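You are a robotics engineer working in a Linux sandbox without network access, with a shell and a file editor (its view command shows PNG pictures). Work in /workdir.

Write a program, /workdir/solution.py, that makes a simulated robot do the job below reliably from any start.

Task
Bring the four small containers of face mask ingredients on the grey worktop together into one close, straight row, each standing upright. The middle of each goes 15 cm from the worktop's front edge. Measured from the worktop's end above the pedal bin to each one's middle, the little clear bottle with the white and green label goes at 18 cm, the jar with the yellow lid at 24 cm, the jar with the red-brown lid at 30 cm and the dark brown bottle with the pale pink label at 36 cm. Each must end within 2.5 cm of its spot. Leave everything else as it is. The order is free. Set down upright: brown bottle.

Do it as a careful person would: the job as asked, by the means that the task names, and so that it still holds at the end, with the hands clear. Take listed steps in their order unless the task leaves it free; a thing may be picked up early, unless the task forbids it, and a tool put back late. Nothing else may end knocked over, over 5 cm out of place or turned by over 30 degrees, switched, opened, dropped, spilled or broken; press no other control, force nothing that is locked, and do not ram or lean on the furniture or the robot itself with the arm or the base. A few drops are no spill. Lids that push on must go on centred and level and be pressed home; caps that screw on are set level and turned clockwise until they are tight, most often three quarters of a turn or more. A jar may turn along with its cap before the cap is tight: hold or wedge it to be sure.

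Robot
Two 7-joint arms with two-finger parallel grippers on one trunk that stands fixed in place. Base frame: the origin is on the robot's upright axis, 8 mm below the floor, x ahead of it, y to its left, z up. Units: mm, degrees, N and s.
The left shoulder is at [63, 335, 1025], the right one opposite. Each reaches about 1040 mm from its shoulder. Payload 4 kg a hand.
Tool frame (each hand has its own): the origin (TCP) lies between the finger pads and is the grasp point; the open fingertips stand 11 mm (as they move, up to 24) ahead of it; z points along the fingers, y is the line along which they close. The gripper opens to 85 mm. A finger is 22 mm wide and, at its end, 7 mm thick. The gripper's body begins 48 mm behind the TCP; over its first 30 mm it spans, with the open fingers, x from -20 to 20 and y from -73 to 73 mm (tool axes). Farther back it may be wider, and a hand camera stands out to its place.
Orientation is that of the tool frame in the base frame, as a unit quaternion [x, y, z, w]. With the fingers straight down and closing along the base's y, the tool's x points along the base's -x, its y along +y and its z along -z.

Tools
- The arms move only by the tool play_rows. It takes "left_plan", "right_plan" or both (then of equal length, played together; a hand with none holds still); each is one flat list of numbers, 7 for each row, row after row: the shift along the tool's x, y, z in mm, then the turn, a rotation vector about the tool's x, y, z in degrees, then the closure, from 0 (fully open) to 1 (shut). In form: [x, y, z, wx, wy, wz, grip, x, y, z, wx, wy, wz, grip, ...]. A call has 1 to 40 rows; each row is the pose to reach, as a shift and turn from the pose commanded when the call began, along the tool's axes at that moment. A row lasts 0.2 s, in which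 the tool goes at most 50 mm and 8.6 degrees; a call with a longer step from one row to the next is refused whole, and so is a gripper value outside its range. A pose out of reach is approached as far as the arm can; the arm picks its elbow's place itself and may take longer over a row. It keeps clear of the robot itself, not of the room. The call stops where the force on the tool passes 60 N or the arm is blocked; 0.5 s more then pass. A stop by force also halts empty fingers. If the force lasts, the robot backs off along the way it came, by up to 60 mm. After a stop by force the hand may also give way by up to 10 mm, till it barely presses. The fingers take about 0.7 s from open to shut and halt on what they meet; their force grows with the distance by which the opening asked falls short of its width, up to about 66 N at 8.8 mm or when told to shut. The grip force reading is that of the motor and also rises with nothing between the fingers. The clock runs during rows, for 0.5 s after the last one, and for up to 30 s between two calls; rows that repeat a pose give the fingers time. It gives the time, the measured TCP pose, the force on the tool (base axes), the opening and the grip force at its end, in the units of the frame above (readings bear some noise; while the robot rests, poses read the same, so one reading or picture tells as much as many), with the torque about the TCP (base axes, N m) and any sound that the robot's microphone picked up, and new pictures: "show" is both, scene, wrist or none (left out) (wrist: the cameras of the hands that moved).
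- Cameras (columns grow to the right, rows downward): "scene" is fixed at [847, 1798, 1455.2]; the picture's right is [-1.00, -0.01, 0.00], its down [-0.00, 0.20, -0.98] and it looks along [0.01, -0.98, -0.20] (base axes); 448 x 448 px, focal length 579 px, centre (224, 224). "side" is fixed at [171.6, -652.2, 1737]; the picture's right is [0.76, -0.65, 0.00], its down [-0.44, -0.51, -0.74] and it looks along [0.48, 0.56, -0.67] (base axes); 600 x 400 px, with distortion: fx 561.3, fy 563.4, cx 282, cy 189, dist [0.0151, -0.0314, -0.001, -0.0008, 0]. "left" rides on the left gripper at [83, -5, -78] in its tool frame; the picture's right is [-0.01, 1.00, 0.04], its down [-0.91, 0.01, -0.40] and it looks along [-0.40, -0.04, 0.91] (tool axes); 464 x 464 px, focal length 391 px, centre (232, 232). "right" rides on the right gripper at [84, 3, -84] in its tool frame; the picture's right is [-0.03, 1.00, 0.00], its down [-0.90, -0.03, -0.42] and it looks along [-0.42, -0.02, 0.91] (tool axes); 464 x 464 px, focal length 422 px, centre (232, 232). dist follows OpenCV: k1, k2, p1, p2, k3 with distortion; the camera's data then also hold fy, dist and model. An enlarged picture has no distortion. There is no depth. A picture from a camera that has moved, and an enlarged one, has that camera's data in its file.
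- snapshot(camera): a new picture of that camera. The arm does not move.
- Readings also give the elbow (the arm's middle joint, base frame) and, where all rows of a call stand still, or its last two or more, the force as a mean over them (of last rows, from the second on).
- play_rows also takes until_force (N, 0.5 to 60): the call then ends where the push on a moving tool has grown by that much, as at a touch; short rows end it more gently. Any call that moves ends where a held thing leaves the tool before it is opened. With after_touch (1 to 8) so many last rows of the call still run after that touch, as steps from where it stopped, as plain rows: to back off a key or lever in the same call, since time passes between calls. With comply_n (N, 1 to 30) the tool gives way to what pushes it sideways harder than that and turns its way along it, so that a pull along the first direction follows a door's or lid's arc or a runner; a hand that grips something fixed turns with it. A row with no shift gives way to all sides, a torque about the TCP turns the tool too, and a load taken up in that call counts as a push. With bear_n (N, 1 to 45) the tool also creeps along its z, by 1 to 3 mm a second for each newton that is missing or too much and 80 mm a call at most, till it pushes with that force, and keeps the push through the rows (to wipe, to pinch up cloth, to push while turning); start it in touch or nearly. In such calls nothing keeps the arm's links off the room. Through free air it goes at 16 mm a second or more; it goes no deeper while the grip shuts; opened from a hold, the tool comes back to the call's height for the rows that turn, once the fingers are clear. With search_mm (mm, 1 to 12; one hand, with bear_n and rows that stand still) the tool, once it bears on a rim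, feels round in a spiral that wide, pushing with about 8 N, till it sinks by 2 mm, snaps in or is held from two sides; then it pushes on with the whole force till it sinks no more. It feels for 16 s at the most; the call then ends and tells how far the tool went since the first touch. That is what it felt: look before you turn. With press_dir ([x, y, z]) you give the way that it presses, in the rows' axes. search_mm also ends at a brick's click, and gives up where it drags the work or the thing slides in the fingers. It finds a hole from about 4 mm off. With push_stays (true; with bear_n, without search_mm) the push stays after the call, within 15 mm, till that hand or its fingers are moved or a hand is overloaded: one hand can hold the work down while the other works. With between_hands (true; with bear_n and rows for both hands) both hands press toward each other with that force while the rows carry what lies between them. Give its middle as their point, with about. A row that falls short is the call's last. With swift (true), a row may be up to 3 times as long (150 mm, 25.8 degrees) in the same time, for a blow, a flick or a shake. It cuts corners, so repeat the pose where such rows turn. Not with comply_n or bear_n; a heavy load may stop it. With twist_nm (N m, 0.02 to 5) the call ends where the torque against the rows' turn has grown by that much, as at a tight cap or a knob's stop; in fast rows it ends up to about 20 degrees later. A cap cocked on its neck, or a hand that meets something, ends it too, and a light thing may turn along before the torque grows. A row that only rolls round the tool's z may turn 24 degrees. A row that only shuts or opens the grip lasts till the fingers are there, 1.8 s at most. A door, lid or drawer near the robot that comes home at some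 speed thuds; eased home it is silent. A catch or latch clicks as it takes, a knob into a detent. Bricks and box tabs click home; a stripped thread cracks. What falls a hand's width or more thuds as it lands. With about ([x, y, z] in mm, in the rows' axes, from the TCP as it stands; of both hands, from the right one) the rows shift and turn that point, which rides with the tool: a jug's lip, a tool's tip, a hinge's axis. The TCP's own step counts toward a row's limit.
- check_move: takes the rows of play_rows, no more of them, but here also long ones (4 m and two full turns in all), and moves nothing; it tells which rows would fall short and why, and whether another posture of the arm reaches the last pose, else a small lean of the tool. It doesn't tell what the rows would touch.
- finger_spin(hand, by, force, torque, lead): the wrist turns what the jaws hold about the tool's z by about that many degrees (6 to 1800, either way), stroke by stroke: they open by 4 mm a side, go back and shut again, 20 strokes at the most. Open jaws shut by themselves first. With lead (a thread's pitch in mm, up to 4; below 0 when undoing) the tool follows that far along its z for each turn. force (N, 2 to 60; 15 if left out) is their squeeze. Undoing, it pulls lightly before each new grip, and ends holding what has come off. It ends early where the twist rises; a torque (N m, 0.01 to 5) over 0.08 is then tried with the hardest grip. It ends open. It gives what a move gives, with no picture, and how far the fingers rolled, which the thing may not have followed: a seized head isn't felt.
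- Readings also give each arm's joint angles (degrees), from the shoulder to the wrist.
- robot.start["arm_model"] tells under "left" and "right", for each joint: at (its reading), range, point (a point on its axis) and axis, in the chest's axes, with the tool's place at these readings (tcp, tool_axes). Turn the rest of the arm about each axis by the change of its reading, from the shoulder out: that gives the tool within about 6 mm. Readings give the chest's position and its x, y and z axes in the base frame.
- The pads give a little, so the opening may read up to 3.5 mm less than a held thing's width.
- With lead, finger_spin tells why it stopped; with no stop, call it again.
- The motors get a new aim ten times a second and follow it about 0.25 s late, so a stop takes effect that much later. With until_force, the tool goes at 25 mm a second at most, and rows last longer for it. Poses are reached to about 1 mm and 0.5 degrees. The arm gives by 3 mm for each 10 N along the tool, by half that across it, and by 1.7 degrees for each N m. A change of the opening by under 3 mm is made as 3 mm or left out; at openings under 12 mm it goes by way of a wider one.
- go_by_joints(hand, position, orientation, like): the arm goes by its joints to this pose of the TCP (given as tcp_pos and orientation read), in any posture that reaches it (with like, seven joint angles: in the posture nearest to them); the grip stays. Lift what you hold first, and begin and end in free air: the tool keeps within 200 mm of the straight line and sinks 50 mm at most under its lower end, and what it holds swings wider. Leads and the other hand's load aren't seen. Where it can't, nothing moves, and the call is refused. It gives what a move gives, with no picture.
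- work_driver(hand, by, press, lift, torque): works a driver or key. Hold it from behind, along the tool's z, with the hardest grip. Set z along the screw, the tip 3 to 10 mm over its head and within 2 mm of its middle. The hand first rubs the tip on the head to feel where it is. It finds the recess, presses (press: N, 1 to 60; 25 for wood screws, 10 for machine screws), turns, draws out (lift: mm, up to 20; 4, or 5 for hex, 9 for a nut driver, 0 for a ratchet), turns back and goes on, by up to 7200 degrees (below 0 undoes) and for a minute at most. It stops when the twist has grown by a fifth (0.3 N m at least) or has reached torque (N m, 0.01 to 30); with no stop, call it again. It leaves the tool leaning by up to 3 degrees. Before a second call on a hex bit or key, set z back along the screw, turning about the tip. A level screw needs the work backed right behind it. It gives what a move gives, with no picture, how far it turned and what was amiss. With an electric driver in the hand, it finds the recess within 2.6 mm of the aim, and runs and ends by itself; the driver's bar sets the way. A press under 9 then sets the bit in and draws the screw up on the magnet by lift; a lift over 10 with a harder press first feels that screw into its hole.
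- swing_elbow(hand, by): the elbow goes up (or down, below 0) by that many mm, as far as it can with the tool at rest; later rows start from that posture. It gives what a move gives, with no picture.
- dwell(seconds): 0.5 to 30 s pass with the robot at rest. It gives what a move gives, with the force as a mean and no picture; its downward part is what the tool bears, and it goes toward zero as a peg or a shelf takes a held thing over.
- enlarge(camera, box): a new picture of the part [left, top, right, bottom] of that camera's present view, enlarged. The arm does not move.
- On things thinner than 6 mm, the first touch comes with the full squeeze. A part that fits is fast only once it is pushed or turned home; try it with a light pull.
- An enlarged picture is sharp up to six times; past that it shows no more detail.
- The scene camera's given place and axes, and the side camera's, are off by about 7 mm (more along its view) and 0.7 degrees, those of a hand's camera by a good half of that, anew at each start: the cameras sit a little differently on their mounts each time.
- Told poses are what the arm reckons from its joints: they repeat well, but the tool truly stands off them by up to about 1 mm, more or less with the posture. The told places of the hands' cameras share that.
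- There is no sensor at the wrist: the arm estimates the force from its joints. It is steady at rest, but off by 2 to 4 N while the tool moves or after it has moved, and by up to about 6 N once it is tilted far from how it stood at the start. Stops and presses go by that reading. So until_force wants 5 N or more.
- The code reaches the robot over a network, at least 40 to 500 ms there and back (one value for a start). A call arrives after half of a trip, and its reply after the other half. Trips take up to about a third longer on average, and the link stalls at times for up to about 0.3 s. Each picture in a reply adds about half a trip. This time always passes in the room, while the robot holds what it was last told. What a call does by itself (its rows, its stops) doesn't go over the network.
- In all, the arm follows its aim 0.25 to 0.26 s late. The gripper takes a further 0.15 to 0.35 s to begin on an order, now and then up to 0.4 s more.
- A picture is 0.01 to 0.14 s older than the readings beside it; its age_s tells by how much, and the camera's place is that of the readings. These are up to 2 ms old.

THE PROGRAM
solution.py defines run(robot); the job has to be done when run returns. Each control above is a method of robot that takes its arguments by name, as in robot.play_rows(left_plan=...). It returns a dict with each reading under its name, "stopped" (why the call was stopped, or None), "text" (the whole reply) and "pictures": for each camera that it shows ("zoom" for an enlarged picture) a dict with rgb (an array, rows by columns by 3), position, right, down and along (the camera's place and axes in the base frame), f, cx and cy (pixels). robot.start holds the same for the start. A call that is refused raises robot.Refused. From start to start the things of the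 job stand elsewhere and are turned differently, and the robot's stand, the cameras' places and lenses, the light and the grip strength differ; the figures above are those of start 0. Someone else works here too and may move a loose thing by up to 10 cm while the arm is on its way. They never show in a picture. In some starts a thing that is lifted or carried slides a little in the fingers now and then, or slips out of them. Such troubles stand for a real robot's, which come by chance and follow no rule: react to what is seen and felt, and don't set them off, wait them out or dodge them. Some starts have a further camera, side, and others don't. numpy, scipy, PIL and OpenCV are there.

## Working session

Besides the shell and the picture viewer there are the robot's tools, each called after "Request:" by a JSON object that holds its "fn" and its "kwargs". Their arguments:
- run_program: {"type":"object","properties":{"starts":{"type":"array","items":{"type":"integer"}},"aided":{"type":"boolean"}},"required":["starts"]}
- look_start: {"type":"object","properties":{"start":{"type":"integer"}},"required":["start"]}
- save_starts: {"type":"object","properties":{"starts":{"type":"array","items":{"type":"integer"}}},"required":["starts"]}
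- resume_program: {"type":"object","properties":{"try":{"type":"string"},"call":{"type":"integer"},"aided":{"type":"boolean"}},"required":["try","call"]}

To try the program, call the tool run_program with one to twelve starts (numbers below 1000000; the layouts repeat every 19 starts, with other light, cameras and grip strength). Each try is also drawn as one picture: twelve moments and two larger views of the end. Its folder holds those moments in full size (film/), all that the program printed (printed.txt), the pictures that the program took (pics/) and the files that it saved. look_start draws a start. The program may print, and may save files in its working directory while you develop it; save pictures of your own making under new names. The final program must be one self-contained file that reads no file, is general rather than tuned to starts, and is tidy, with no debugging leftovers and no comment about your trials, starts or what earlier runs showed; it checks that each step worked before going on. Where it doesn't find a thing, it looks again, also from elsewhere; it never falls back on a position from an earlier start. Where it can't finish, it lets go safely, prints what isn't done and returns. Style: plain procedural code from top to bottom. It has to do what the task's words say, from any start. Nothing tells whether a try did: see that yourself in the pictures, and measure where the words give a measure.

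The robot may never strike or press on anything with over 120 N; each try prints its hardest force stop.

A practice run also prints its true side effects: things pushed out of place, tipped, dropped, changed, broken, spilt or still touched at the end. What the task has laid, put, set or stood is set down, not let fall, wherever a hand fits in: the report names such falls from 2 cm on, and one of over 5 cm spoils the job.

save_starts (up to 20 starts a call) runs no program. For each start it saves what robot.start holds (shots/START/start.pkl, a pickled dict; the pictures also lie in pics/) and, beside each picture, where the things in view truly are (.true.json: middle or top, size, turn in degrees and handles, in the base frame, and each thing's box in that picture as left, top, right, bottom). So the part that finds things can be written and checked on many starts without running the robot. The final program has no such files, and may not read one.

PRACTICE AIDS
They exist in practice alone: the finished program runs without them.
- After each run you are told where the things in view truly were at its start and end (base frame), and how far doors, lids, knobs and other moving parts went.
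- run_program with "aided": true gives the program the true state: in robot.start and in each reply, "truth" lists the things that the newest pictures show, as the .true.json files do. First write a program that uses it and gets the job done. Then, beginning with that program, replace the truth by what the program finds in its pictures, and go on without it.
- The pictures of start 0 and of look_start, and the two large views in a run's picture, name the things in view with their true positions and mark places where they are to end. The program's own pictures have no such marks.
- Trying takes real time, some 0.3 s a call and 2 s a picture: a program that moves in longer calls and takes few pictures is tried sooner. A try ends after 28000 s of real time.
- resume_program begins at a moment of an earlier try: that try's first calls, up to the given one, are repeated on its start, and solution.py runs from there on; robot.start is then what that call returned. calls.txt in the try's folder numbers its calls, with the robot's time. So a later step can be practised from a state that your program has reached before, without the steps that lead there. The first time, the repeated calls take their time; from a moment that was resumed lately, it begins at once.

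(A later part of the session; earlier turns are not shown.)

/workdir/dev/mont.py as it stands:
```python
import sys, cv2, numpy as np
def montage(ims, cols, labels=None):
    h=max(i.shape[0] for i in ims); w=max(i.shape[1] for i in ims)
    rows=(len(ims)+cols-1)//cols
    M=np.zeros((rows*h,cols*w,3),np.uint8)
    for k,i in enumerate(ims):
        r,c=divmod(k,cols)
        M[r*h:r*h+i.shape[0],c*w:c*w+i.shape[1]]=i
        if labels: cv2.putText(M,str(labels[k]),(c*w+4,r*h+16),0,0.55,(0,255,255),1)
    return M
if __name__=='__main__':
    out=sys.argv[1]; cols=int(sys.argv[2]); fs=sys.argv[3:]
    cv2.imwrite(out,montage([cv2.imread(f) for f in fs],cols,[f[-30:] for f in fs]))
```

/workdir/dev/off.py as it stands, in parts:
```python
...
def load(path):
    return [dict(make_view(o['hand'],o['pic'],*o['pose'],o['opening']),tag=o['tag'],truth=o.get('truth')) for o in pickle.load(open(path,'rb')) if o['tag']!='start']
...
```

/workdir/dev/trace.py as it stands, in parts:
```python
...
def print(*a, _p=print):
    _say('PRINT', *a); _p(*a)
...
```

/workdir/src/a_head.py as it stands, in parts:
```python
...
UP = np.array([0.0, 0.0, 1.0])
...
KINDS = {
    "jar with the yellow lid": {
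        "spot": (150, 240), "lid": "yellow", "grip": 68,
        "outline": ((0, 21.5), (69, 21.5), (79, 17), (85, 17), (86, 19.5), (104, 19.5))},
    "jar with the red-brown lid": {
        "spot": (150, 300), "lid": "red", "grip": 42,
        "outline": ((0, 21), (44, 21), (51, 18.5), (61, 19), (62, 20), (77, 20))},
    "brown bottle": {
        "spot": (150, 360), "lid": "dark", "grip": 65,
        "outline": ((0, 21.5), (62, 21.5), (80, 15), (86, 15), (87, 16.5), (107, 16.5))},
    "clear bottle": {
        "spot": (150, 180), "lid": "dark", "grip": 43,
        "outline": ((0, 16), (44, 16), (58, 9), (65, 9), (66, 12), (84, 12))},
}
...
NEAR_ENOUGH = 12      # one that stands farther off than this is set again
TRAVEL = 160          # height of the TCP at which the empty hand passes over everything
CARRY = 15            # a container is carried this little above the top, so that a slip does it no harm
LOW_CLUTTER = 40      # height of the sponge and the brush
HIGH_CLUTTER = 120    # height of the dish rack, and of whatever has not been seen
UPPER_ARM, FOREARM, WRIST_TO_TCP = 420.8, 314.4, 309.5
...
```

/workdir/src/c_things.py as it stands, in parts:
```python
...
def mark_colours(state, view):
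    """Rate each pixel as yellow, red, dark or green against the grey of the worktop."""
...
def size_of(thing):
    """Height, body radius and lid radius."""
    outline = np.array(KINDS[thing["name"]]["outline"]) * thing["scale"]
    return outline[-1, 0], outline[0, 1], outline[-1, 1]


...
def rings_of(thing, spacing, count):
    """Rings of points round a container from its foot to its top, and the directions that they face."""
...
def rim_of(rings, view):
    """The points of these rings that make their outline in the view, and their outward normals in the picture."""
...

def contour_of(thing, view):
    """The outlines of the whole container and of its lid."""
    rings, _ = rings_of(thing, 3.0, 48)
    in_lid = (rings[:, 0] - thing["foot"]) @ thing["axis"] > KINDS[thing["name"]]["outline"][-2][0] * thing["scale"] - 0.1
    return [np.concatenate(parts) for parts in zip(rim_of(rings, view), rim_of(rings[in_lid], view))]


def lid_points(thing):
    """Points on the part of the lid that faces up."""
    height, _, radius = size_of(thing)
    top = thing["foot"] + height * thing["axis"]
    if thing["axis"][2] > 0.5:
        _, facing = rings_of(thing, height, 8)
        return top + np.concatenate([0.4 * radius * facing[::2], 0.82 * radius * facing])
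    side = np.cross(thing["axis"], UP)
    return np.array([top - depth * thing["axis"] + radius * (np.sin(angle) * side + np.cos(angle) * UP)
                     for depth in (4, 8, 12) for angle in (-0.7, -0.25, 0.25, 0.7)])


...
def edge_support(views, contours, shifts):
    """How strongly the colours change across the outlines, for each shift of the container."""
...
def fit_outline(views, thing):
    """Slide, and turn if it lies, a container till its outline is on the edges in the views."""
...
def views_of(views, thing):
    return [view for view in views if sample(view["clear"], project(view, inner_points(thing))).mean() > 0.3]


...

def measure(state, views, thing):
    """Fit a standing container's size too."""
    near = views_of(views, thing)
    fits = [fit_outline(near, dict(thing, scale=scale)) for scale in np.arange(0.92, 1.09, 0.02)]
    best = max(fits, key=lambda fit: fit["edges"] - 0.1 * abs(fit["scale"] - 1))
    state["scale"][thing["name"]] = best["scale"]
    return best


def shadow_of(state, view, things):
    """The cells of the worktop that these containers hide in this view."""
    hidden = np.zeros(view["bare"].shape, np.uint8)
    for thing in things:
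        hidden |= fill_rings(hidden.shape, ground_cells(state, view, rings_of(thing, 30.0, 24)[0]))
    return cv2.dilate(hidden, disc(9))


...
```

```bash
cd /workdir && cat src/e_act.py dev/trace.py dev/build.sh
```

```text
# ---------------------------------------------------------------- moving

def frame_turn(state):
    return np.degrees(np.arctan2(state["axes"][1, 0], state["axes"][0, 0]))


def from_base(state, pose):
    return np.r_[(pose[:3] - state["origin"]) @ state["axes"], pose[3] - frame_turn(state), pose[4]]


def tool_of(state, hand):
    reading = state["reading"]
    return np.array(reading[hand + "_tcp_pos"], float), Rotation.from_quat(reading[hand + "_orientation"]).as_matrix()


def unwound(state, hand, pose):
    """The same pose, with its heading counted from the line through the shoulder, so that turns go the arm's way."""
    return np.r_[pose[:3], bearing(state, hand, pose) + swivel(state, hand, pose), pose[4]]


def pose_of(state, hand):
    tcp, tool = tool_of(state, hand)
    angles = np.degrees([np.arctan2(tool[0, 1], -tool[1, 1]), np.arctan2(tool[2, 0], -tool[2, 2])])
    return unwound(state, hand, from_base(state, np.r_[tcp, angles]))


def play(state, hand, rows, **options):
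    closure = float(np.clip(1 - state["asked"][hand] / 85, 0, 1))
    plan = [float(value) for row in rows for value in (*row, closure)]
    state["reading"] = state["robot"].play_rows(**{hand + "_plan": plan}, **options)
    return state["reading"]["stopped"]


def glide(state, hand, waypoints, step=40, turn=7, **options):
    """Go through the waypoints by at most this many mm and degrees a row. Returns why it stopped early, or None."""
    poses = spaced([pose_of(state, hand)] + [unwound(state, hand, pose) for pose in waypoints], step, turn)
    for part in np.array_split(poses, -(-len(poses) // 40)):
        tcp, tool = tool_of(state, hand)
        shifts = (state["origin"] + part[:, :3] @ state["axes"].T - tcp) @ tool
        turns = Rotation.from_matrix(tool.T @ state["axes"] @ attitude(part)).as_rotvec(degrees=True)
        stopped = play(state, hand, np.c_[shifts, turns], **options)
        if stopped:
            return stopped
    return None


def go(state, hand, waypoints, step=40, turn=7, **options):
    """Glide, and make sure that the hand got there."""
    stopped = glide(state, hand, waypoints, step, turn, **options)
    miss = pose_of(state, hand) - waypoints[-1]
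    if stopped or np.linalg.norm(miss[:3]) > 5 or np.abs(wrapped(miss[3:])).max() > 4:
        raise Surprise(f"the {hand} hand did not get there ({stopped or 'it fell short'})")


def set_fingers(state, hand, opening):
    state["asked"][hand] = opening
    play(state, hand, np.zeros((3, 6)))
    return state["reading"][hand + "_opening"]


def rise(state, hand):
    """Take the empty hand straight up to the travel height and open it wide."""
    pose = pose_of(state, hand)
    if pose[2] < TRAVEL - 5:
        glide(state, hand, [at_height(pose, TRAVEL)], step=16)
    state["asked"][hand] = 85


def rest(state, hand):
    home = from_base(state, np.array(REST[hand], float))
    if np.linalg.norm((pose_of(state, hand) - home)[:3]) > 20:
        rise(state, hand)
        glide(state, hand, [home])


def give_way_to(state, hand):
    rest(state, HANDS[1 - HANDS.index(hand)])


def unfold(state):
    """Lift both hands and turn them so that their cameras look down from the far side."""
    for hand in HANDS:
        tcp, tool = tool_of(state, hand)
        if tcp[2] < 1165:
            play(state, hand, [np.r_[part * (1170 - tcp[2]) * UP @ tool, 0, 0, 0] for part in np.linspace(0.125, 1, 8)])
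        orientation = Rotation.from_matrix(attitude(np.array(REST[hand], float))).as_quat()
        state["reading"] = state["robot"].go_by_joints(hand=hand, position=list(REST[hand][:3]), orientation=orientation.tolist(),
                                                       like=[0, 10, 0, 70, 0, 70, 0])


# ---------------------------------------------------------------- looking

def photograph(state, hand):
    picture = state["robot"].snapshot(camera=hand)["pictures"][hand]
    return make_view(hand, picture, *tool_of(state, hand), state["reading"][hand + "_opening"])


def glance(state, hand):
    """A new view, compared with the chart of the worktop."""
    view = photograph(state, hand)
    frame_view(state, view)
    lay_flat(view, state["cells"])
    settle_view(view, state["pattern"])
    lay_flat(view, state["cells"])
    mark_bare(view, state["pattern"])
    mark_colours(state, view)
    view["clear"] = view["shown"]
    return view


def aim_camera(state, hand, x, y, turn, distance=350):
    """Point the hand's camera at a place on the worktop, from as steeply above as the arm can. Tells if it could."""
    give_way_to(state, hand)
    sight = np.array([81, 0, -81]) + distance * np.array([-0.43, 0, 0.9])
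    for tilt in range(22, 68, 3):
        pose = np.array([x, y, 0, bearing(state, hand, (x, y)) + turn, tilt], float)
        pose[:3] -= attitude(pose) @ sight
        pose[2] = max(pose[2], TRAVEL)
        if in_reach(state, hand, pose):
            glide(state, hand, [pose])
            return True
    return False


def tour(state, attempt):
    """Views of the whole working area; each further attempt looks from somewhat elsewhere."""
    dx, dy, distance = ((0, 0, 350), (25, 30, 380), (-25, -25, 400))[attempt % 3]
    views = []
    for hand in sorted(HANDS, key=lambda hand: -tool_of(state, hand)[0][0]):
        for x, y, turn in SURVEY[hand]:
            if aim_camera(state, hand, x + dx, y + dy, turn, distance):
                views.append(photograph(state, hand))
    return views


def find_worktop(state):
    """Set the worktop's frame, roughly from a sweep ahead of the robot, then from a tour, whose views are returned."""
    views = []
    for hand, poses in SWEEPS:
        give_way_to(state, hand)
        for pose in poses:
            glide(state, hand, [from_base(state, np.array(pose, float))])
            views.append(photograph(state, hand))
        if calibrate(state, views):
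            chart_worktop(state, views, (250, -600), (1100, 450))
            if find_corner(state, views):
                close = tour(state, 0)
                calibrate(state, views[:5] + close)
                chart_worktop(state, close, *CHART)
                find_corner(state, close)
                sharpen_corner(state, close)
                return close
    return None


def take_stock(state, views=None):
    """Find all four containers anew, looking again from elsewhere while one is missing."""
    for attempt in range(3):
        views = views or tour(state, attempt)
        chart_worktop(state, views, *CHART)
        state["things"] = find_things(state, views)
        if len(state["things"]) == len(KINDS):
            return
        views = None


def check_scene(state, view, things, places):
    """Make sure that no container in view has gone and that nothing new is on these places."""
    for thing in things:
        if has_left(state, view, thing):
            raise Surprise(f"the {thing['name']} is no longer where it was")
    if is_blocked(state, view, places, things):
        raise Surprise("something new is in the way")


def sight(state, views, thing):
    seen = confirm(state, views, thing)
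    if not seen:
        raise Surprise(f"the {thing['name']} is not where it should be")
    state["things"][thing["name"]] = seen
    return seen


def check_row(state):
    """Measure the finished row from two sides."""
    hand = max(HANDS, key=lambda hand: tool_of(state, hand)[0][0])
    views = [glance(state, hand) for x, y, turn in ((120, 310, 15), (120, 230, -15)) if aim_camera(state, hand, x, y, turn, 380)]
    for thing in list(state["things"].values()):
        sight(state, views, thing)


# ---------------------------------------------------------------- the job

def pick_up(state, move):
    """Grip the container, after making sure from above and again between the fingers that it is there. Returns its way."""
    hand, thing = move["hand"], move["thing"]
    move["pick"], move["drop"] = unwound(state, hand, move["pick"]), unwound(state, hand, move["drop"])
    way = spaced(carry_path(state, move), 10, 90)
    if aim_camera(state, hand, *way[:, :2].mean(0), 0, 400):
        check_scene(state, glance(state, hand), state["things"].values(), way)
    go(state, hand, [at_height(move["pick"], TRAVEL)])
    view = glance(state, hand)
    move["thing"] = sight(state, [view], thing)
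    check_scene(state, view, state["things"].values(), way)
    move["pick"][:3] = grip_point(move["thing"])
    route = carry_path(state, move)
    set_fingers(state, hand, open_for(thing, 22))
    go(state, hand, [move["pick"]], step=5, until_force=10)
    if not confirm(state, [glance(state, hand)], move["thing"]):
        raise Surprise(f"the {thing['name']} is not between the fingers")
    opening = set_fingers(state, hand, open_for(thing, -8))
    if not -5.5 < opening - open_for(thing, 0) < 4:
        raise Surprise(f"the fingers closed to {opening:.0f} mm, which is not the {thing['name']}")
    move["held"] = opening
    return route


def carry(state, move, route):
    hand = move["hand"]
    go(state, hand, route[:1], step=5)
    go(state, hand, route[1:], step=12, turn=5)
    glance(state, hand)
    if state["reading"][hand + "_opening"] < move["held"] - 3:
        raise Surprise(f"the {move['thing']['name']} has slipped")


def set_down(state, move, level):
    """Lower what the hand holds till it bears on the worktop, let go and lift the hand clear."""
    hand = move["hand"]
    if move.pop("held", None):
        glide(state, hand, [at_height(pose_of(state, hand), level - 2)], step=2, until_force=6)
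    if pose_of(state, hand)[2] < TRAVEL - 5:
        set_fingers(state, hand, max(state["asked"][hand], open_for(move["thing"], 14)))
    rise(state, hand)


def transfer(state, move):
    try:
        carry(state, move, pick_up(state, move))
    finally:
        set_down(state, move, move["drop"][2])
    sight(state, [glance(state, move["hand"])], move["goal"])


def arrange(state):
    """Move containers till the row is seen to be right, or nothing more can be done."""
    for _ in range(24):
        move = None
        try:
            if all(off_spot(thing) <= NEAR_ENOUGH for thing in state["things"].values()):
                check_row(state)
            move = next_move(state)
            if not move:
                return
            transfer(state, move)
        except (Surprise, state["robot"].Refused) as trouble:
            print(f"Looking again: {trouble}.")
            if move:
                state["mishaps"].append((move["thing"]["name"], move["hand"]))
            take_stock(state)


def report(state):
    for name in KINDS:
        thing = state["things"].get(name)
        if not thing:
            print(f"Not done: the {name} was not found.")
        elif not is_upright(thing):
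            print(f"Not done: the {name} lies on its side.")
        else:
            verdict = "Done" if off_spot(thing) <= TOLERANCE else "Not done"
            print(f"{verdict}: the {name} stands {off_spot(thing):.0f} mm from its spot.")


def run(robot):
    state = {"robot": robot, "reading": robot.start, "origin": np.zeros(3), "axes": np.eye(3),
             "mount": {hand: np.zeros(6) for hand in HANDS}, "asked": {hand: 85 for hand in HANDS},
             "scale": {name: 1.0 for name in KINDS}, "things": {}, "mishaps": []}
    try:
        unfold(state)
        views = find_worktop(state)
        if views:
            take_stock(state, views)
            arrange(state)
        else:
            print("Not done: the worktop's corner was not found.")
        for hand in HANDS:
            rest(state, hand)
    except robot.Refused as refusal:
        print(f"Not done: the robot refused a move ({refusal}).")
    report(state)


# ---- development tracing (not part of the final program)
import pickle as _pk, time as _time
_log = []; _views = []; _S = {}
def _say(*a):
    _log.append(' '.join(np.array2string(np.asarray(x, float), precision=2 if np.abs(x).max() < 3 else 1, suppress_small=True) if isinstance(x, (np.ndarray, tuple, list, float, np.floating)) else str(x) for x in a))
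def _truth(state, r):
    out = []
    for t in r.get('truth') or []:
        if 'tilt' in t and t['name'] != 'lid':
            out.append('%s%s/%d' % (t['name'][:3], ((np.array(t['centre'])-state['origin'])@state['axes']).round().astype(int).tolist(), t['tilt']))
    return ' '.join(out)
def _wrap(name, after):
    f = globals()[name]
    def g(*a, **k):
        t = _time.process_time(); r = f(*a, **k); after(r, _time.process_time()-t, *a, **k); return r
    globals()[name] = g
def _play(r, t, state, hand, rows, **k):
    R = state['reading']; _S['state'] = state
    _say('  t', R['time_s'], hand[0], len(rows), k or '', pose_of(state, hand), 'open', R[hand+'_opening'], R[hand+'_grasp_force'], 'F', R[hand+'_ft_force'], 'J', np.round(R[hand+'_joint angles']), r or '', *[l for l in R['text'].split('\n') if 'sound' in l or 'short' in l or 'heard' in l])
_wrap('play', _play)
def photograph(state, hand):
    r = state['robot'].snapshot(camera=hand)
    _views.append(dict(tag='v', hand=hand, pose=tool_of(state, hand), pic=r['pictures'][hand], truth=r.get('truth'), opening=state['reading'][hand+'_opening']))
    _say('  photo', len(_views)-1, _truth(state, r))
    return make_view(hand, r['pictures'][hand], *tool_of(state, hand), state['reading'][hand+'_opening'])
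_wrap('calibrate', lambda r, t, state, views: _say('calib', r, state['origin'], state['mount']['right'], state['mount']['left'], t))
_wrap('find_corner', lambda r, t, state, views: _say('corner', r, state['origin'], frame_turn(state)))
_wrap('sharpen_corner', lambda r, t, state, views: _say('sharp', state['origin'], frame_turn(state)))
_wrap('find_things', lambda r, t, state, views: [_say('found', n, x['foot'], x['axis'], 'scale', x['scale'], x['score'], x['parts'], t) for n, x in r.items()])
_wrap('rate', lambda r, t, state, views, thing: _S.update(rate=(r, thing['parts'], thing['foot'])))
_wrap('confirm', lambda r, t, state, views, thing: _say('confirm', bool(r), thing['name'], _S['rate'][2]-thing['foot'], _S['rate'][0], _S['rate'][1]))
_wrap('next_move', lambda r, t, state: _say('MOVE', *((r['thing']['name'], r['hand'], r['pick'], r['drop']) if r else ('none',)), t))
_wrap('carry_path', lambda r, t, state, move: _say('path', *r, t))
def print(*a, _p=print):
    _say('PRINT', *a); _p(*a)
_run = run
def run(robot):
    try:
        _run(robot)
    finally:
        open('trace.txt', 'w').write('\n'.join(_log)+'\n')
        _pk.dump(_views, open('views.pkl', 'wb'))
        _pk.dump({k: v for k, v in _S['state'].items() if k in ('origin', 'axes', 'mount', 'things', 'clutter', 'scale', 'low')}, open('state.pkl', 'wb'))
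#!/bin/bash
# usage: build.sh [extra dev files appended after the program]
cd /workdir; cat src/*.py "$@" > solution.py; python3 -m py_compile solution.py && wc -l solution.py
```

```bash
cd /workdir && cat dev/off.py dev/p4.py && ls runs/006_start0 && head -70 runs/006_start0/trace.txt | cut -c1-220
```

```text
import sys,glob,pickle,time; sys.path.insert(0,'/workdir/dev')
from mont import montage
exec(''.join(open(f).read() for f in sorted(glob.glob('/workdir/src/*.py'))))
np.set_printoptions(suppress=True,precision=1,linewidth=200)
def load(path):
    return [dict(make_view(o['hand'],o['pic'],*o['pose'],o['opening']),tag=o['tag'],truth=o.get('truth')) for o in pickle.load(open(path,'rb')) if o['tag']!='start']
def true_frame(truth):
    w=[t for t in truth if t['name']=='right sink unit worktop'][0]; a=np.radians(w['yaw']); u=-np.array([np.cos(a),np.sin(a),0]); v=np.array([u[1],-u[0],0])
    return np.array(w['top'])-u*411-v*309, np.column_stack([v,u,[0,0,1]])
def prep(s,verbose=False):
    V=load(f'/workdir/runs/003_start{s}/views.pkl'); o,A=true_frame(V[0]['truth'])
    st=dict(origin=np.zeros(3),axes=np.eye(3),mount={h:np.zeros(6) for h in HANDS})
    def err(): return (st['origin']+st['axes']@[150,270,0]-o)@A-[150,270,0], round(np.degrees(np.arcsin((A.T@st['axes'])[1,0])),2)
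    C=V[:3]+V[5:6]; F=[v for v in V if v['tag']!='hover']; t=time.time()
    calibrate(st,C); chart_worktop(st,C,(250,-600),(1100,450)); ok=find_corner(st,C); e1=err()
    calibrate(st,F); chart_worktop(st,F,(-60,-60),(420,720)); ok2=find_corner(st,F); e2=err(); sharpen_corner(st,F); e2=e2+err()
    chart_worktop(st,F,(-60,-60),(420,720))
    if verbose: print(s,ok,*e1,ok2,*e2,time.time()-t)
    return st,V
exec(open('/workdir/dev/off.py').read())
np.set_printoptions(precision=2)
TN=dict(zip(KINDS,('spice jar','turmeric jar','rose water bottle','oil dropper bottle')))
for s in (0,4,6,9,15,16):
    st,V=pickle.load(open(f'/workdir/dev/st{s}.pkl','rb'))
    F=[v for v in V if 'bare' in v]
    st['known']=np.any([v['bare'] for v in F],0).astype('f'); st['scale']={k:1.0 for k in KINDS}
    st['room']=(st['cells'][...,0]>5)&(st['cells'][...,1]>5)
    for v in V:
        if 'bare' not in v:
            frame_view(st,v); lay_flat(v,st['cells']); settle_view(v,st['pattern']); lay_flat(v,st['cells']); mark_bare(v,st['pattern'])
        mark_colours(st,v)
    T={t['name']:(np.array(t['centre'])-st['origin'])@st['axes'] for v in V for t in v['truth'] if 'centre' in t}
    def go(W,tag,verbose):
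        for v in W: v['clear']=v['shown']
        others=[]
        for n in KINDS:
            t=time.time(); f=search(st,W,n,True,others); t1=time.time()-t
            g=search(st,W,n,False,others) if verbose else None
            if f is None: continue
            e=(f['foot']-T[TN[n]])[:2]; ok=np.linalg.norm(e)<4
            if verbose or (ok and f['score']<.55) or (not ok and f['score']>.15): print(s,tag,TN[n][:5],e,'%.2f'%f['score'],np.array(f['parts']),'lying %.2f'%g['score'] if g else '','%.1f %.1f'%(t1,time.time()-t))
            if f['score']>.4: others.append(f); hide(W,f)
    go(F,'all',True)
    for i,v in enumerate(V): go([v],'  v%d'%i,False)
calls.txt
film
film.png
pics
printed.txt
solution.py
state.pkl
trace.txt
views.pkl
  t 17.6 r 5  [ 500.2 -309.3 1269.6  -10.    35.1] open 85.2 0.1 F [-0.6  2.3  1.9] J [-10.  -4. -18.  80.  10.  71. -19.] 
  photo 0 oil[516, -181, 958]/0 spi[792, -14, 968]/0 tur[789, 111, 955]/0 ros[629, -200, 970]/0
  t 20.5 r 6  [ 589.6 -260.2 1260.2   15.1   32. ] open 85.2 0. F [ 0.7 -0.4  1.1] J [ -9.  10. -17.  65.  -1.  74.   8.] 
  photo 1 oil[516, -181, 958]/0 spi[792, -14, 968]/0 tur[789, 111, 955]/0 ros[629, -200, 970]/0 dis[912, -233, 981]/0
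  t 23.6 r 7  [ 469.6 -129.5 1270.4   34.9   28.1] open 85.2 0. F [-2.   0.4  1.4] J [ -1.   3. -25.  69.  -4.  81.  11.] 
  photo 2 oil[516, -181, 958]/0 spi[792, -14, 968]/0 tur[789, 111, 955]/0 ros[629, -200, 970]/0
  t 26.7 r 7  [ 500.3  -50.1 1269.9    5.1   32. ] open 85.2 0. F [-1.3 -1.   0.2] J [ 24.  13. -29.  60.  29.  84. -42.] 
  photo 3 oil[516, -181, 958]/0 spi[792, -14, 968]/0 tur[789, 111, 955]/0 ros[629, -200, 970]/0
  t 29.4 r 5  [ 610.3  -41.2 1249.4   19.7   40. ] open 85.2 0.2 F [-0.5  0.9  0.8] J [ 13.  18. -30.  62.  24.  64. -22.] 
  photo 4 oil[516, -181, 958]/0 spi[792, -14, 968]/0 tur[789, 111, 955]/0 ros[629, -200, 970]/0
calib True [  0.    0.  919.3] [-0.4 -3.9  3.9  0.   0.2 -0.1] [0. 0. 0. 0. 0. 0.] 0.78
corner True [ 438.  -153.1  919.3] -44.5
  t 34.2 r 8  [ 92.5  47.5 243.2  98.4  22.2] open 85.2 0.1 F [-0.7  1.9  1.9] J [-22.  18. -43.  73.  -1.  76.  37.] 
  photo 5 oil[75, 35, 39]/0 spi[155, 347, 49]/0 tur[65, 434, 36]/0 ros[169, 100, 51]/0 dis[394, 275, 62]/0
  t 38.3 r 12  [151.1  87.5 242.5  32.5  21.7] open 85.2 0.1 F [0.3 0.5 0.6] J [  6.  22. -22.  63.  22.  79. -39.] 
  photo 6 oil[75, 35, 39]/0 spi[155, 347, 49]/0 tur[65, 434, 36]/0 ros[169, 100, 51]/0 dis[394, 275, 62]/0
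  t 41.4 r 7  [110.2 179.2 242.5  66.   22.3] open 85.2 0.1 F [-2.3  1.   1.2] J [  6.  31. -33.  52.  21.  79. -10.] 
  photo 7 oil[75, 35, 39]/0 spi[155, 347, 49]/0 tur[65, 434, 36]/0 ros[169, 100, 51]/0 dis[394, 275, 62]/0
  t 44.7 r 8  [138.9 248.7 233.2 104.3  34. ] open 85.2 0.1 F [-2.2  0.1  0.3] J [ -4.  45. -47.  38.  13.  77.  35.] 
  photo 8 oil[75, 35, 39]/0 spi[155, 347, 49]/0 tur[65, 434, 36]/0 ros[169, 100, 51]/0 dis[394, 275, 62]/0
  t 47.6 r 6  [132.9 344.4 224.3  80.8  40.1] open 85.2 0.1 F [-0.9  1.5  0.5] J [ 10.  45. -34.  39.  20.  60.   6.] 
  photo 9 oil[75, 35, 39]/0 spi[155, 347, 49]/0 tur[65, 434, 36]/0 ros[169, 100, 51]/0 dis[394, 275, 62]/0
  t 52.3 r 15  [ 145.8 -160.9  330.9   44.6   28.1] open 85.2 0.1 F [-0.3 -1.2  1.3] J [-33. -11. -16.  84. -11.  79.  16.] 
  t 56.3 l 14  [ 58.  515.5 230.2  32.8  37.1] open 85.2 0. F [0.  0.1 0.4] J [  8.  47. -13.  28.  12.  68.  -3.] 
  photo 10 oil[75, 35, 39]/0 spi[155, 347, 49]/0 tur[65, 434, 36]/0 ros[169, 100, 51]/0 dis[407, 630, 19]/0
  t 59.4 l 7  [ 99.9 382.9 219.5  62.5  43.2] open 85.2 0. F [-0.3  1.  -0.7] J [ 36.  48.   8.  32.  27.  72. -52.] 
  photo 11 oil[75, 35, 39]/0 spi[155, 347, 49]/0 tur[65, 434, 36]/0 ros[169, 100, 51]/0 dis[394, 275, 62]/0
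  t 63.7 l 13  [ 45.5 436.7 228.4 -10.6  37.3] open 85.2 0.1 F [ 0.8 -2.5  0.8] J [ -3.  50. -36.  26.   3.  79.  41.] 
  photo 12 oil[75, 35, 39]/0 spi[155, 347, 49]/0 tur[65, 434, 36]/0 ros[169, 100, 51]/0 dis[394, 275, 62]/0
  t 66.8 l 7  [101.5 246.4 234.7  12.9  30.9] open 85.2 0.1 F [-0.5 -0.4  0.5] J [ 25.  40. -19.  39.  16.  72.  -5.] 
  photo 13 oil[75, 35, 39]/0 spi[155, 347, 49]/0 tur[65, 434, 36]/0 ros[169, 100, 51]/0 dis[394, 275, 62]/0
calib True [ 438.  -153.1  918.3] [-0.  -3.3  4.5 -0.   0.2  0. ] [ 2.62  1.6  -2.56 -0.39 -0.24  0.01] 4.5
corner True [ 440.9 -154.1  918.3] -44.2
sharp [ 440.2 -154.8  918.3] -44.7
found jar with the yellow lid [150. 348.   0.] [0. 0. 1.] scale 0.98 0.76 [1.   0.   0.51 0.98] 3.2
found jar with the red-brown lid [ 59.5 434.5   0. ] [0. 0. 1.] scale 0.98 0.86 [1.   0.   0.55 0.95] 3.2
found brown bottle [165. 101.   0.] [0. 0. 1.] scale 0.98 0.92 [1.   0.   0.57 0.94] 3.2
found clear bottle [71.5 34.   0. ] [0. 0. 1.] scale 0.94 0.53 [0.95 0.   0.44 0.91] 3.2
MOVE jar with the yellow lid right [150.  348.   65.9  67.5  35. ] [ 55.  130.   65.9  67.5  35. ] 4.
path [150.  348.   80.9  67.5  35. ] [ 55.  130.   80.9  67.5  35. ] 0.02
  t 83.9 l 15  [-376.9  365.4  331.8   44.7   27.8] open 85.2 0.1 F [ 0.6 -1.3 -0.2] J [ -9. -10.   1.  84.  -5.  78.  10.] 
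  t 87.3 r 12  [ 88.7 202.5 291.2  68.4  24.7] open 85.2 0.1 F [-2.2 -0.6  1.1] J [ 10.  34. -36.  39.  25.  86. -10.] 
  photo 14 oil[72, 35, 40]/0 spi[151, 348, 50]/0 tur[61, 434, 37]/0 ros[166, 101, 52]/0 dis[390, 277, 63]/0
  t 90.7 r 8  [150.3 348.2 160.7  67.7  35.2] open 85.2 0. F [-1.3  2.1  2. ] J [ 14.  50. -33.  40.  32.  61. -12.] 
  photo 15 oil[72, 35, 40]/0 spi[151, 348, 50]/0 tur[61, 434, 37]/0 ros[166, 101, 52]/0 dis[390, 277, 63]/0 dis[402, 632, 20]/0
confirm True jar with the yellow lid [0.5 0.5 0. ] 1. [1.   0.   0.6  0.91]
path [150.5 348.5  80.9  67.5  35. ] [ 55.  130.   80.9  67.5  35. ] 0.02
  t 93.5 r 3  [150.5 347.8 161.6  67.7  35.4] open 64.4 0.1 F [0.1 0.1 2. ] J [ 13.  50. -33.  40.  32.  61. -12.] 
  t 98.9 r 22 {'until_force': 10} [150.6 348.3  65.9  67.6  34.9] open 64.4 0. F [0.  0.9 2.5] J [ 12.  51. -30.  53.  33.  46. -18.] 
  photo 16 oil[72, 35, 40]/0 spi[151, 348, 50]/0 tur[61, 434, 37]/0 ros[166, 101, 52]/0 dis[390, 277, 63]/0 dis[402, 632, 20]/0
confirm True jar with the yellow lid [-0.5 -0.5  0. ] 0.87 [1.   0.   0.58 0.81]
  t 102.3 r 3  [150.5 348.4  65.6  67.1  34.9] open 42.8 51.3 F [-0.8  1.   0.9] J [ 12.  51. -29.  53.  33.  46. -18.] 
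  t 104.5 r 6  [150.2 348.7  80.9  67.6  34.9] open 42.8 52.2 F [0.1 1.3 0.1] J [ 12.  51. -30.  52.  33.  48. -17.] 
  t 109.9 r 22  [ 55.5 129.9  80.4  67.5  34.9] open 42.8 51.3 F [1.3 0.8 1.3] J [  1.  20. -31. 106.  31.  24. -29.] 
  photo 17 oil[72, 35, 40]/0 spi[56, 130, 66]/0 tur[61, 434, 37]/0 ros[166, 101, 52]/0 dis[390, 277, 63]/0
  t 113.9 r 11 {'until_force': 6} [ 54.9 129.7  65.2  67.5  34.9] open 42.8 51.8 F [-0.6  0.4  3.7] J [  3.  21. -28. 108.  34.  22. -32.] 
  t 115.8 r 3  [ 55.  129.9  64.2  67.6  34.9] open 56.8 0.2 F [-0.7  1.3  2.6] J [  3.  21. -28. 108.  34.  21. -32.] 
  t 118.4 r 8  [ 54.2 129.7 160.1  67.6  34.9] open 56.8 0. F [-1.1  0.6  1.6] J [ -7.  16. -40.  97.  23.  38. -20.] 
  photo 18 oil[72, 35, 40]/0 spi[56, 130, 50]/0 tur[61, 434, 37]/0 ros[166, 101, 52]/0 dis[390, 277, 63]/0
confirm True jar with the yellow lid [0. 0. 0.] 1. [1.   0.   0.62 0.9 ]
MOVE brown bottle right [165.  101.   62.9  67.5  35. ] [150.  360.   62.9  67.5  35. ] 1.14
path [165.  101.   77.9  67.5  35. ] [165.  152.8  77.9  67.5  35. ] [165.  308.2  77.9  67.5  35. ] [150.  360.   77.9  67.5  35. ] 0.69
  t 123.6 r 7  [147.4 204.2 291.8  63.8  25.2] open 85.2 0.1 F [-1.6  2.3 -0.1] J [  9.  38. -34.  31.  26.  90.  -8.] 
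  photo 19 oil[72, 35, 40]/0 spi[56, 130, 50]/0 tur[61, 434, 37]/0 ros[166, 101, 52]/0 dis[390, 277, 63]/0
  t 126.8 r 7  [164.3  99.8 159.9  67.4  35.1] open 85.2 0.1 F [0.5 0.5 3.9] J [-23.  20. -44.  92.  16.  38.  -2.] 
  photo 20 oil[72, 35, 40]/0 spi[56, 130, 50]/0 tur[61, 434, 37]/0 ros[166, 101, 52]/0 dis[390, 277, 63]/0
confirm True brown bottle [ 0.5 -0.5  0. ] 1. [1.   0.   0.71 0.91]
path [165.5 100.5  77.9  67.5  35. ] [165.  230.2  77.9  67.5  35. ] [165.  230.2  77.9  67.5  35. ] [150.  360.   77.9  67.5  35. ] 0.67
  t 130.2 r 3  [165.2 100.2 159.8  67.4  35. ] open 64.4 0. F [0.  0.3 3.1] J [-23.  21. -44.  92.  16.  38.  -1.] 
  t 135.6 r 22 {'until_force': 10} [165.1 100.8  63.2  67.4  35.1] open 64.4 0.1 F [-1.4  2.2  0.7] J [-17.  26. -36. 103.  22.  22.  -7.] 
```

```bash
cd /workdir && python3 - <<'E'
import json,glob
f=glob.glob('shots/0/pics/*scene*.true.json')
for t in json.load(open(f[0])) if isinstance(json.load(open(f[0])),list) else json.load(open(f[0]))['things']:
    print(t)
E
nproc
```

```text
{'name': 'oil dropper bottle', 'centre': [516.0, -181.0, 958.0], 'size': [32.0, 32.0, 80.0], 'yaw': -44.0, 'tilt': 0, 'foot_top_z': [918.0, 998.0], 'box': [315, 248, 325, 267]}
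{'name': 'right sink unit worktop', 'top': [952.0, -76.0, 918.0], 'size': [822.0, 596.0], 'yaw': -134.0}
{'name': 'spice jar', 'centre': [792.0, -14.0, 968.0], 'size': [43.0, 43.0, 100.0], 'yaw': 17.0, 'tilt': 0, 'foot_top_z': [918.0, 1018.0], 'box': [237, 254, 250, 280]}
{'name': 'turmeric jar', 'centre': [789.0, 111.0, 955.0], 'size': [42.0, 42.0, 73.0], 'yaw': -44.0, 'tilt': 0, 'foot_top_z': [918.0, 991.0], 'box': [238, 271, 253, 292]}
{'name': 'rose water bottle', 'centre': [629.0, -200.0, 970.0], 'size': [43.0, 43.0, 103.0], 'yaw': -75.0, 'tilt': 0, 'foot_top_z': [918.0, 1021.0], 'box': [282, 241, 294, 265]}
{'name': 'lid', 'centre': [516.0, -181.0, 993.0], 'size': [24.0, 24.0, 18.0], 'yaw': -44.0, 'tilt': 0, 'foot_top_z': [984.0, 1002.0], 'box': [317, 242, 324, 249]}
{'name': 'lid', 'centre': [629.0, -200.0, 1015.0], 'size': [33.0, 33.0, 20.0], 'yaw': -75.0, 'tilt': 0, 'foot_top_z': [1005.0, 1025.0], 'box': [284, 234, 293, 242]}
2
```

```bash
cd /workdir && cat > dev/p5.py <<'E'
exec(open('/workdir/dev/off.py').read())
np.set_printoptions(precision=2)
TN=dict(zip(KINDS,('spice jar','turmeric jar','rose water bottle','oil dropper bottle')))
for s in (0,4,6,9,15,16):
    st,V=pickle.load(open(f'/workdir/dev/st{s}.pkl','rb'))
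    F=[v for v in V if 'bare' in v]
    st['known']=np.any([v['bare'] for v in F],0).astype('f'); st['scale']={k:1.0 for k in KINDS}
    for v in F: mark_colours(st,v); v['clear']=v['shown']
    T={t['name']:((np.array(t['centre'])-st['origin'])@st['axes'],t['foot_top_z'][0]-st['origin'][2]) for v in V for t in v['truth'] if 'foot_top_z' in t}
    for n in KINDS:
        th=fit_outline(F,dict(name=n,scale=1.0,foot=np.r_[T[TN[n]][0][:2],0],axis=UP))
        near=views_of(F,th)
        rings,_=rings_of(th,3.0,48); lid=rings[rings[:,0,2]>KINDS[n]['outline'][-2][0]-0.1]
        sh=np.array(list(itertools.product(np.arange(-2,2.1,.5),np.arange(-2,2.1,.5),np.arange(-8,8.1,.5))))
        t=time.time(); sup=edge_support(near,[rim_of(lid,v) for v in near],sh)
        print(s,TN[n][:5],len(near),'lid shift',sh[sup.argmax()],'%.2f'%sup.max(),'true dz %.1f'%T[TN[n]][1],'%.2f'%(time.time()-t), 'old',round(measure(st,F,th)['scale'],2))
E
python3 dev/p5.py
```

```text
0 spice 9 lid shift [ 0.   0.5 -3. ] 0.60 true dz 0.2 0.13 old 0.98
0 turme 8 lid shift [-0.5  1.  -3. ] 0.70 true dz 0.2 0.11 old 0.98
0 rose  6 lid shift [ 0.   0.  -3.5] 0.59 true dz 0.2 0.08 old 0.98
0 oil d 5 lid shift [-0.5 -0.5 -2. ] 0.48 true dz 0.2 0.07 old 0.94
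4 spice 7 lid shift [ 0.5  0.  -2.5] 0.58 true dz -2.2 0.08 old 0.98
4 turme 6 lid shift [ 0.   0.5 -3.5] 0.68 true dz -2.2 0.07 old 0.98
4 rose  7 lid shift [ 1.  -0.5 -3.5] 0.64 true dz -2.2 0.09 old 0.98
4 oil d 5 lid shift [ 0.5  0.  -2.5] 0.56 true dz -2.2 0.06 old 0.94
6 spice 4 lid shift [ 0.5  1.  -3. ] 0.58 true dz -3.0 0.05 old 0.98
6 turme 5 lid shift [-1.   0.5 -3. ] 0.68 true dz -3.0 0.06 old 0.98
6 rose  7 lid shift [ 0.5  0.  -3. ] 0.62 true dz -3.0 0.09 old 0.98
6 oil d 4 lid shift [-2.  -1.  -4.5] 0.55 true dz -3.0 0.04 old 0.96
9 spice 11 lid shift [ 0.   0.5 -3.5] 0.59 true dz -1.1 0.13 old 0.96
9 turme 7 lid shift [-0.5  0.5 -3.5] 0.66 true dz -1.1 0.08 old 0.98
9 rose  6 lid shift [ 0.  -0.5 -3.5] 0.61 true dz -1.1 0.06 old 0.98
9 oil d 5 lid shift [-0.5 -1.  -3.5] 0.45 true dz -1.1 0.06 old 0.92
15 spice 6 lid shift [ 0.   0.5 -2. ] 0.61 true dz 0.2 0.07 old 0.98
15 turme 6 lid shift [-1.  1. -3.] 0.65 true dz 0.2 0.07 old 0.98
15 rose  4 lid shift [ 0.5  1.  -3. ] 0.61 true dz 0.2 0.04 old 0.98
15 oil d 6 lid shift [-2.   0.5 -5.5] 0.50 true dz 0.2 0.07 old 0.94
16 spice 5 lid shift [ 0.5  1.  -2.5] 0.61 true dz 0.6 0.06 old 0.98
16 turme 5 lid shift [ 0.   0.5 -2.5] 0.69 true dz 0.6 0.06 old 1.0
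16 rose  5 lid shift [ 0.  0. -3.] 0.64 true dz 0.6 0.07 old 0.96
16 oil d 6 lid shift [-0.5  0.  -2. ] 0.49 true dz 0.6 0.08 old 0.94
```

```bash
cd /workdir && python3 - <<'E'
import re
p='src/a_head.py'; s=open(p).read()
s=s.replace('(79, 17), (85, 17), (86, 19.5), (104, 19.5)','(78, 17), (82, 17), (83, 19.5), (101, 19.5)')
s=s.replace('(51, 18.5), (61, 19), (62, 20), (77, 20)','(51, 18.5), (58, 19), (59, 20), (74, 20)')
s=s.replace('(80, 15), (86, 15), (87, 16.5), (107, 16.5)','(79, 15), (83, 15), (84, 16.5), (104, 16.5)')
s=s.replace('(58, 9), (65, 9), (66, 12), (84, 12)','(57, 9), (62, 9), (63, 12), (81, 12)')
s=s.replace('TRAVEL = 160 ','TRAVEL = 170 ').replace('HIGH_CLUTTER = 120','HIGH_CLUTTER = 132')
open(p,'w').write(s)
p='src/c_things.py'; s=open(p).read()
old=s[s.index('def contour_of'):s.index('def lid_points')]
new='''def lid_rings(thing):
    rings, _ = rings_of(thing, 3.0, 48)
    return rings[(rings[:, 0] - thing["foot"]) @ thing["axis"] > KINDS[thing["name"]]["outline"][-2][0] * thing["scale"] - 0.1]


def contour_of(thing, view):
    """The outlines of the whole container and of its lid."""
    return [np.concatenate(parts) for parts in zip(rim_of(rings_of(thing, 3.0, 48)[0], view), rim_of(lid_rings(thing), view))]


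'''
s=s.replace(old,new)
old=s[s.index('def measure'):s.index('def shadow_of')]
new='''def measure(state, views, thing):
    """Fit a standing container's size too, by the height of its lid."""
    near = views_of(views, thing)
    shifts = np.array(list(itertools.product(np.arange(-2, 2.1, 0.5), np.arange(-2, 2.1, 0.5), np.arange(-8, 8.1, 0.5))))
    supports = edge_support(near, [rim_of(lid_rings(thing), view) for view in near], shifts)
    scale = thing["scale"] * (1 + shifts[supports.argmax(), 2] / size_of(thing)[0])
    state["scale"][thing["name"]] = np.clip(scale, 0.92, 1.08)
    return fit_outline(near, dict(thing, scale=state["scale"][thing["name"]]))


'''
s=s.replace(old,new)
open(p,'w').write(s)
E
python3 dev/p5.py | cut -c1-100 && bash dev/build.sh dev/trace.py
```

```text
0 spice 9 lid shift [0. 0. 0.] 0.60 true dz 0.2 0.11 old 1.0
0 turme 8 lid shift [0. 0. 0.] 0.70 true dz 0.2 0.09 old 1.0
0 rose  6 lid shift [ 0.   0.  -0.5] 0.59 true dz 0.2 0.07 old 1.0
0 oil d 5 lid shift [0. 0. 1.] 0.48 true dz 0.2 0.06 old 1.01
4 spice 7 lid shift [-0.5  0.   0.5] 0.57 true dz -2.2 0.08 old 1.0
4 turme 6 lid shift [ 0.   0.  -0.5] 0.68 true dz -2.2 0.06 old 0.99
4 rose  7 lid shift [ 0.   0.  -0.5] 0.64 true dz -2.2 0.07 old 1.0
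4 oil d 5 lid shift [0.  0.  0.5] 0.56 true dz -2.2 0.05 old 1.01
6 spice 4 lid shift [0. 0. 0.] 0.58 true dz -3.0 0.04 old 1.0
6 turme 5 lid shift [0. 0. 0.] 0.68 true dz -3.0 0.05 old 1.0
6 rose  7 lid shift [0. 0. 0.] 0.62 true dz -3.0 0.07 old 1.0
6 oil d 4 lid shift [-1.  -0.5 -1.5] 0.55 true dz -3.0 0.04 old 0.98
9 spice 11 lid shift [ 0.   0.5 -0.5] 0.59 true dz -1.1 0.11 old 1.0
9 turme 6 lid shift [0. 0. 0.] 0.66 true dz -1.1 0.06 old 1.0
9 rose  6 lid shift [ 0.   0.  -0.5] 0.61 true dz -1.1 0.06 old 1.0
9 oil d 5 lid shift [ 0.  -0.5 -0.5] 0.45 true dz -1.1 0.05 old 0.99
15 spice 6 lid shift [ 0.5 -0.5  1. ] 0.61 true dz 0.2 0.06 old 1.01
15 turme 5 lid shift [0. 0. 0.] 0.65 true dz 0.2 0.05 old 1.0
15 rose  4 lid shift [0.  0.5 0. ] 0.61 true dz 0.2 0.04 old 1.0
15 oil d 6 lid shift [-1.   0.  -2.5] 0.50 true dz 0.2 0.06 old 0.97
16 spice 5 lid shift [0.  0.  0.5] 0.61 true dz 0.6 0.05 old 1.0
16 turme 5 lid shift [0.5 0.  0.5] 0.69 true dz 0.6 0.05 old 1.01
16 rose  5 lid shift [0. 0. 0.] 0.64 true dz 0.6 0.05 old 1.0
16 oil d 6 lid shift [0. 0. 1.] 0.49 true dz 0.6 0.06 old 1.01
1124 solution.py
```

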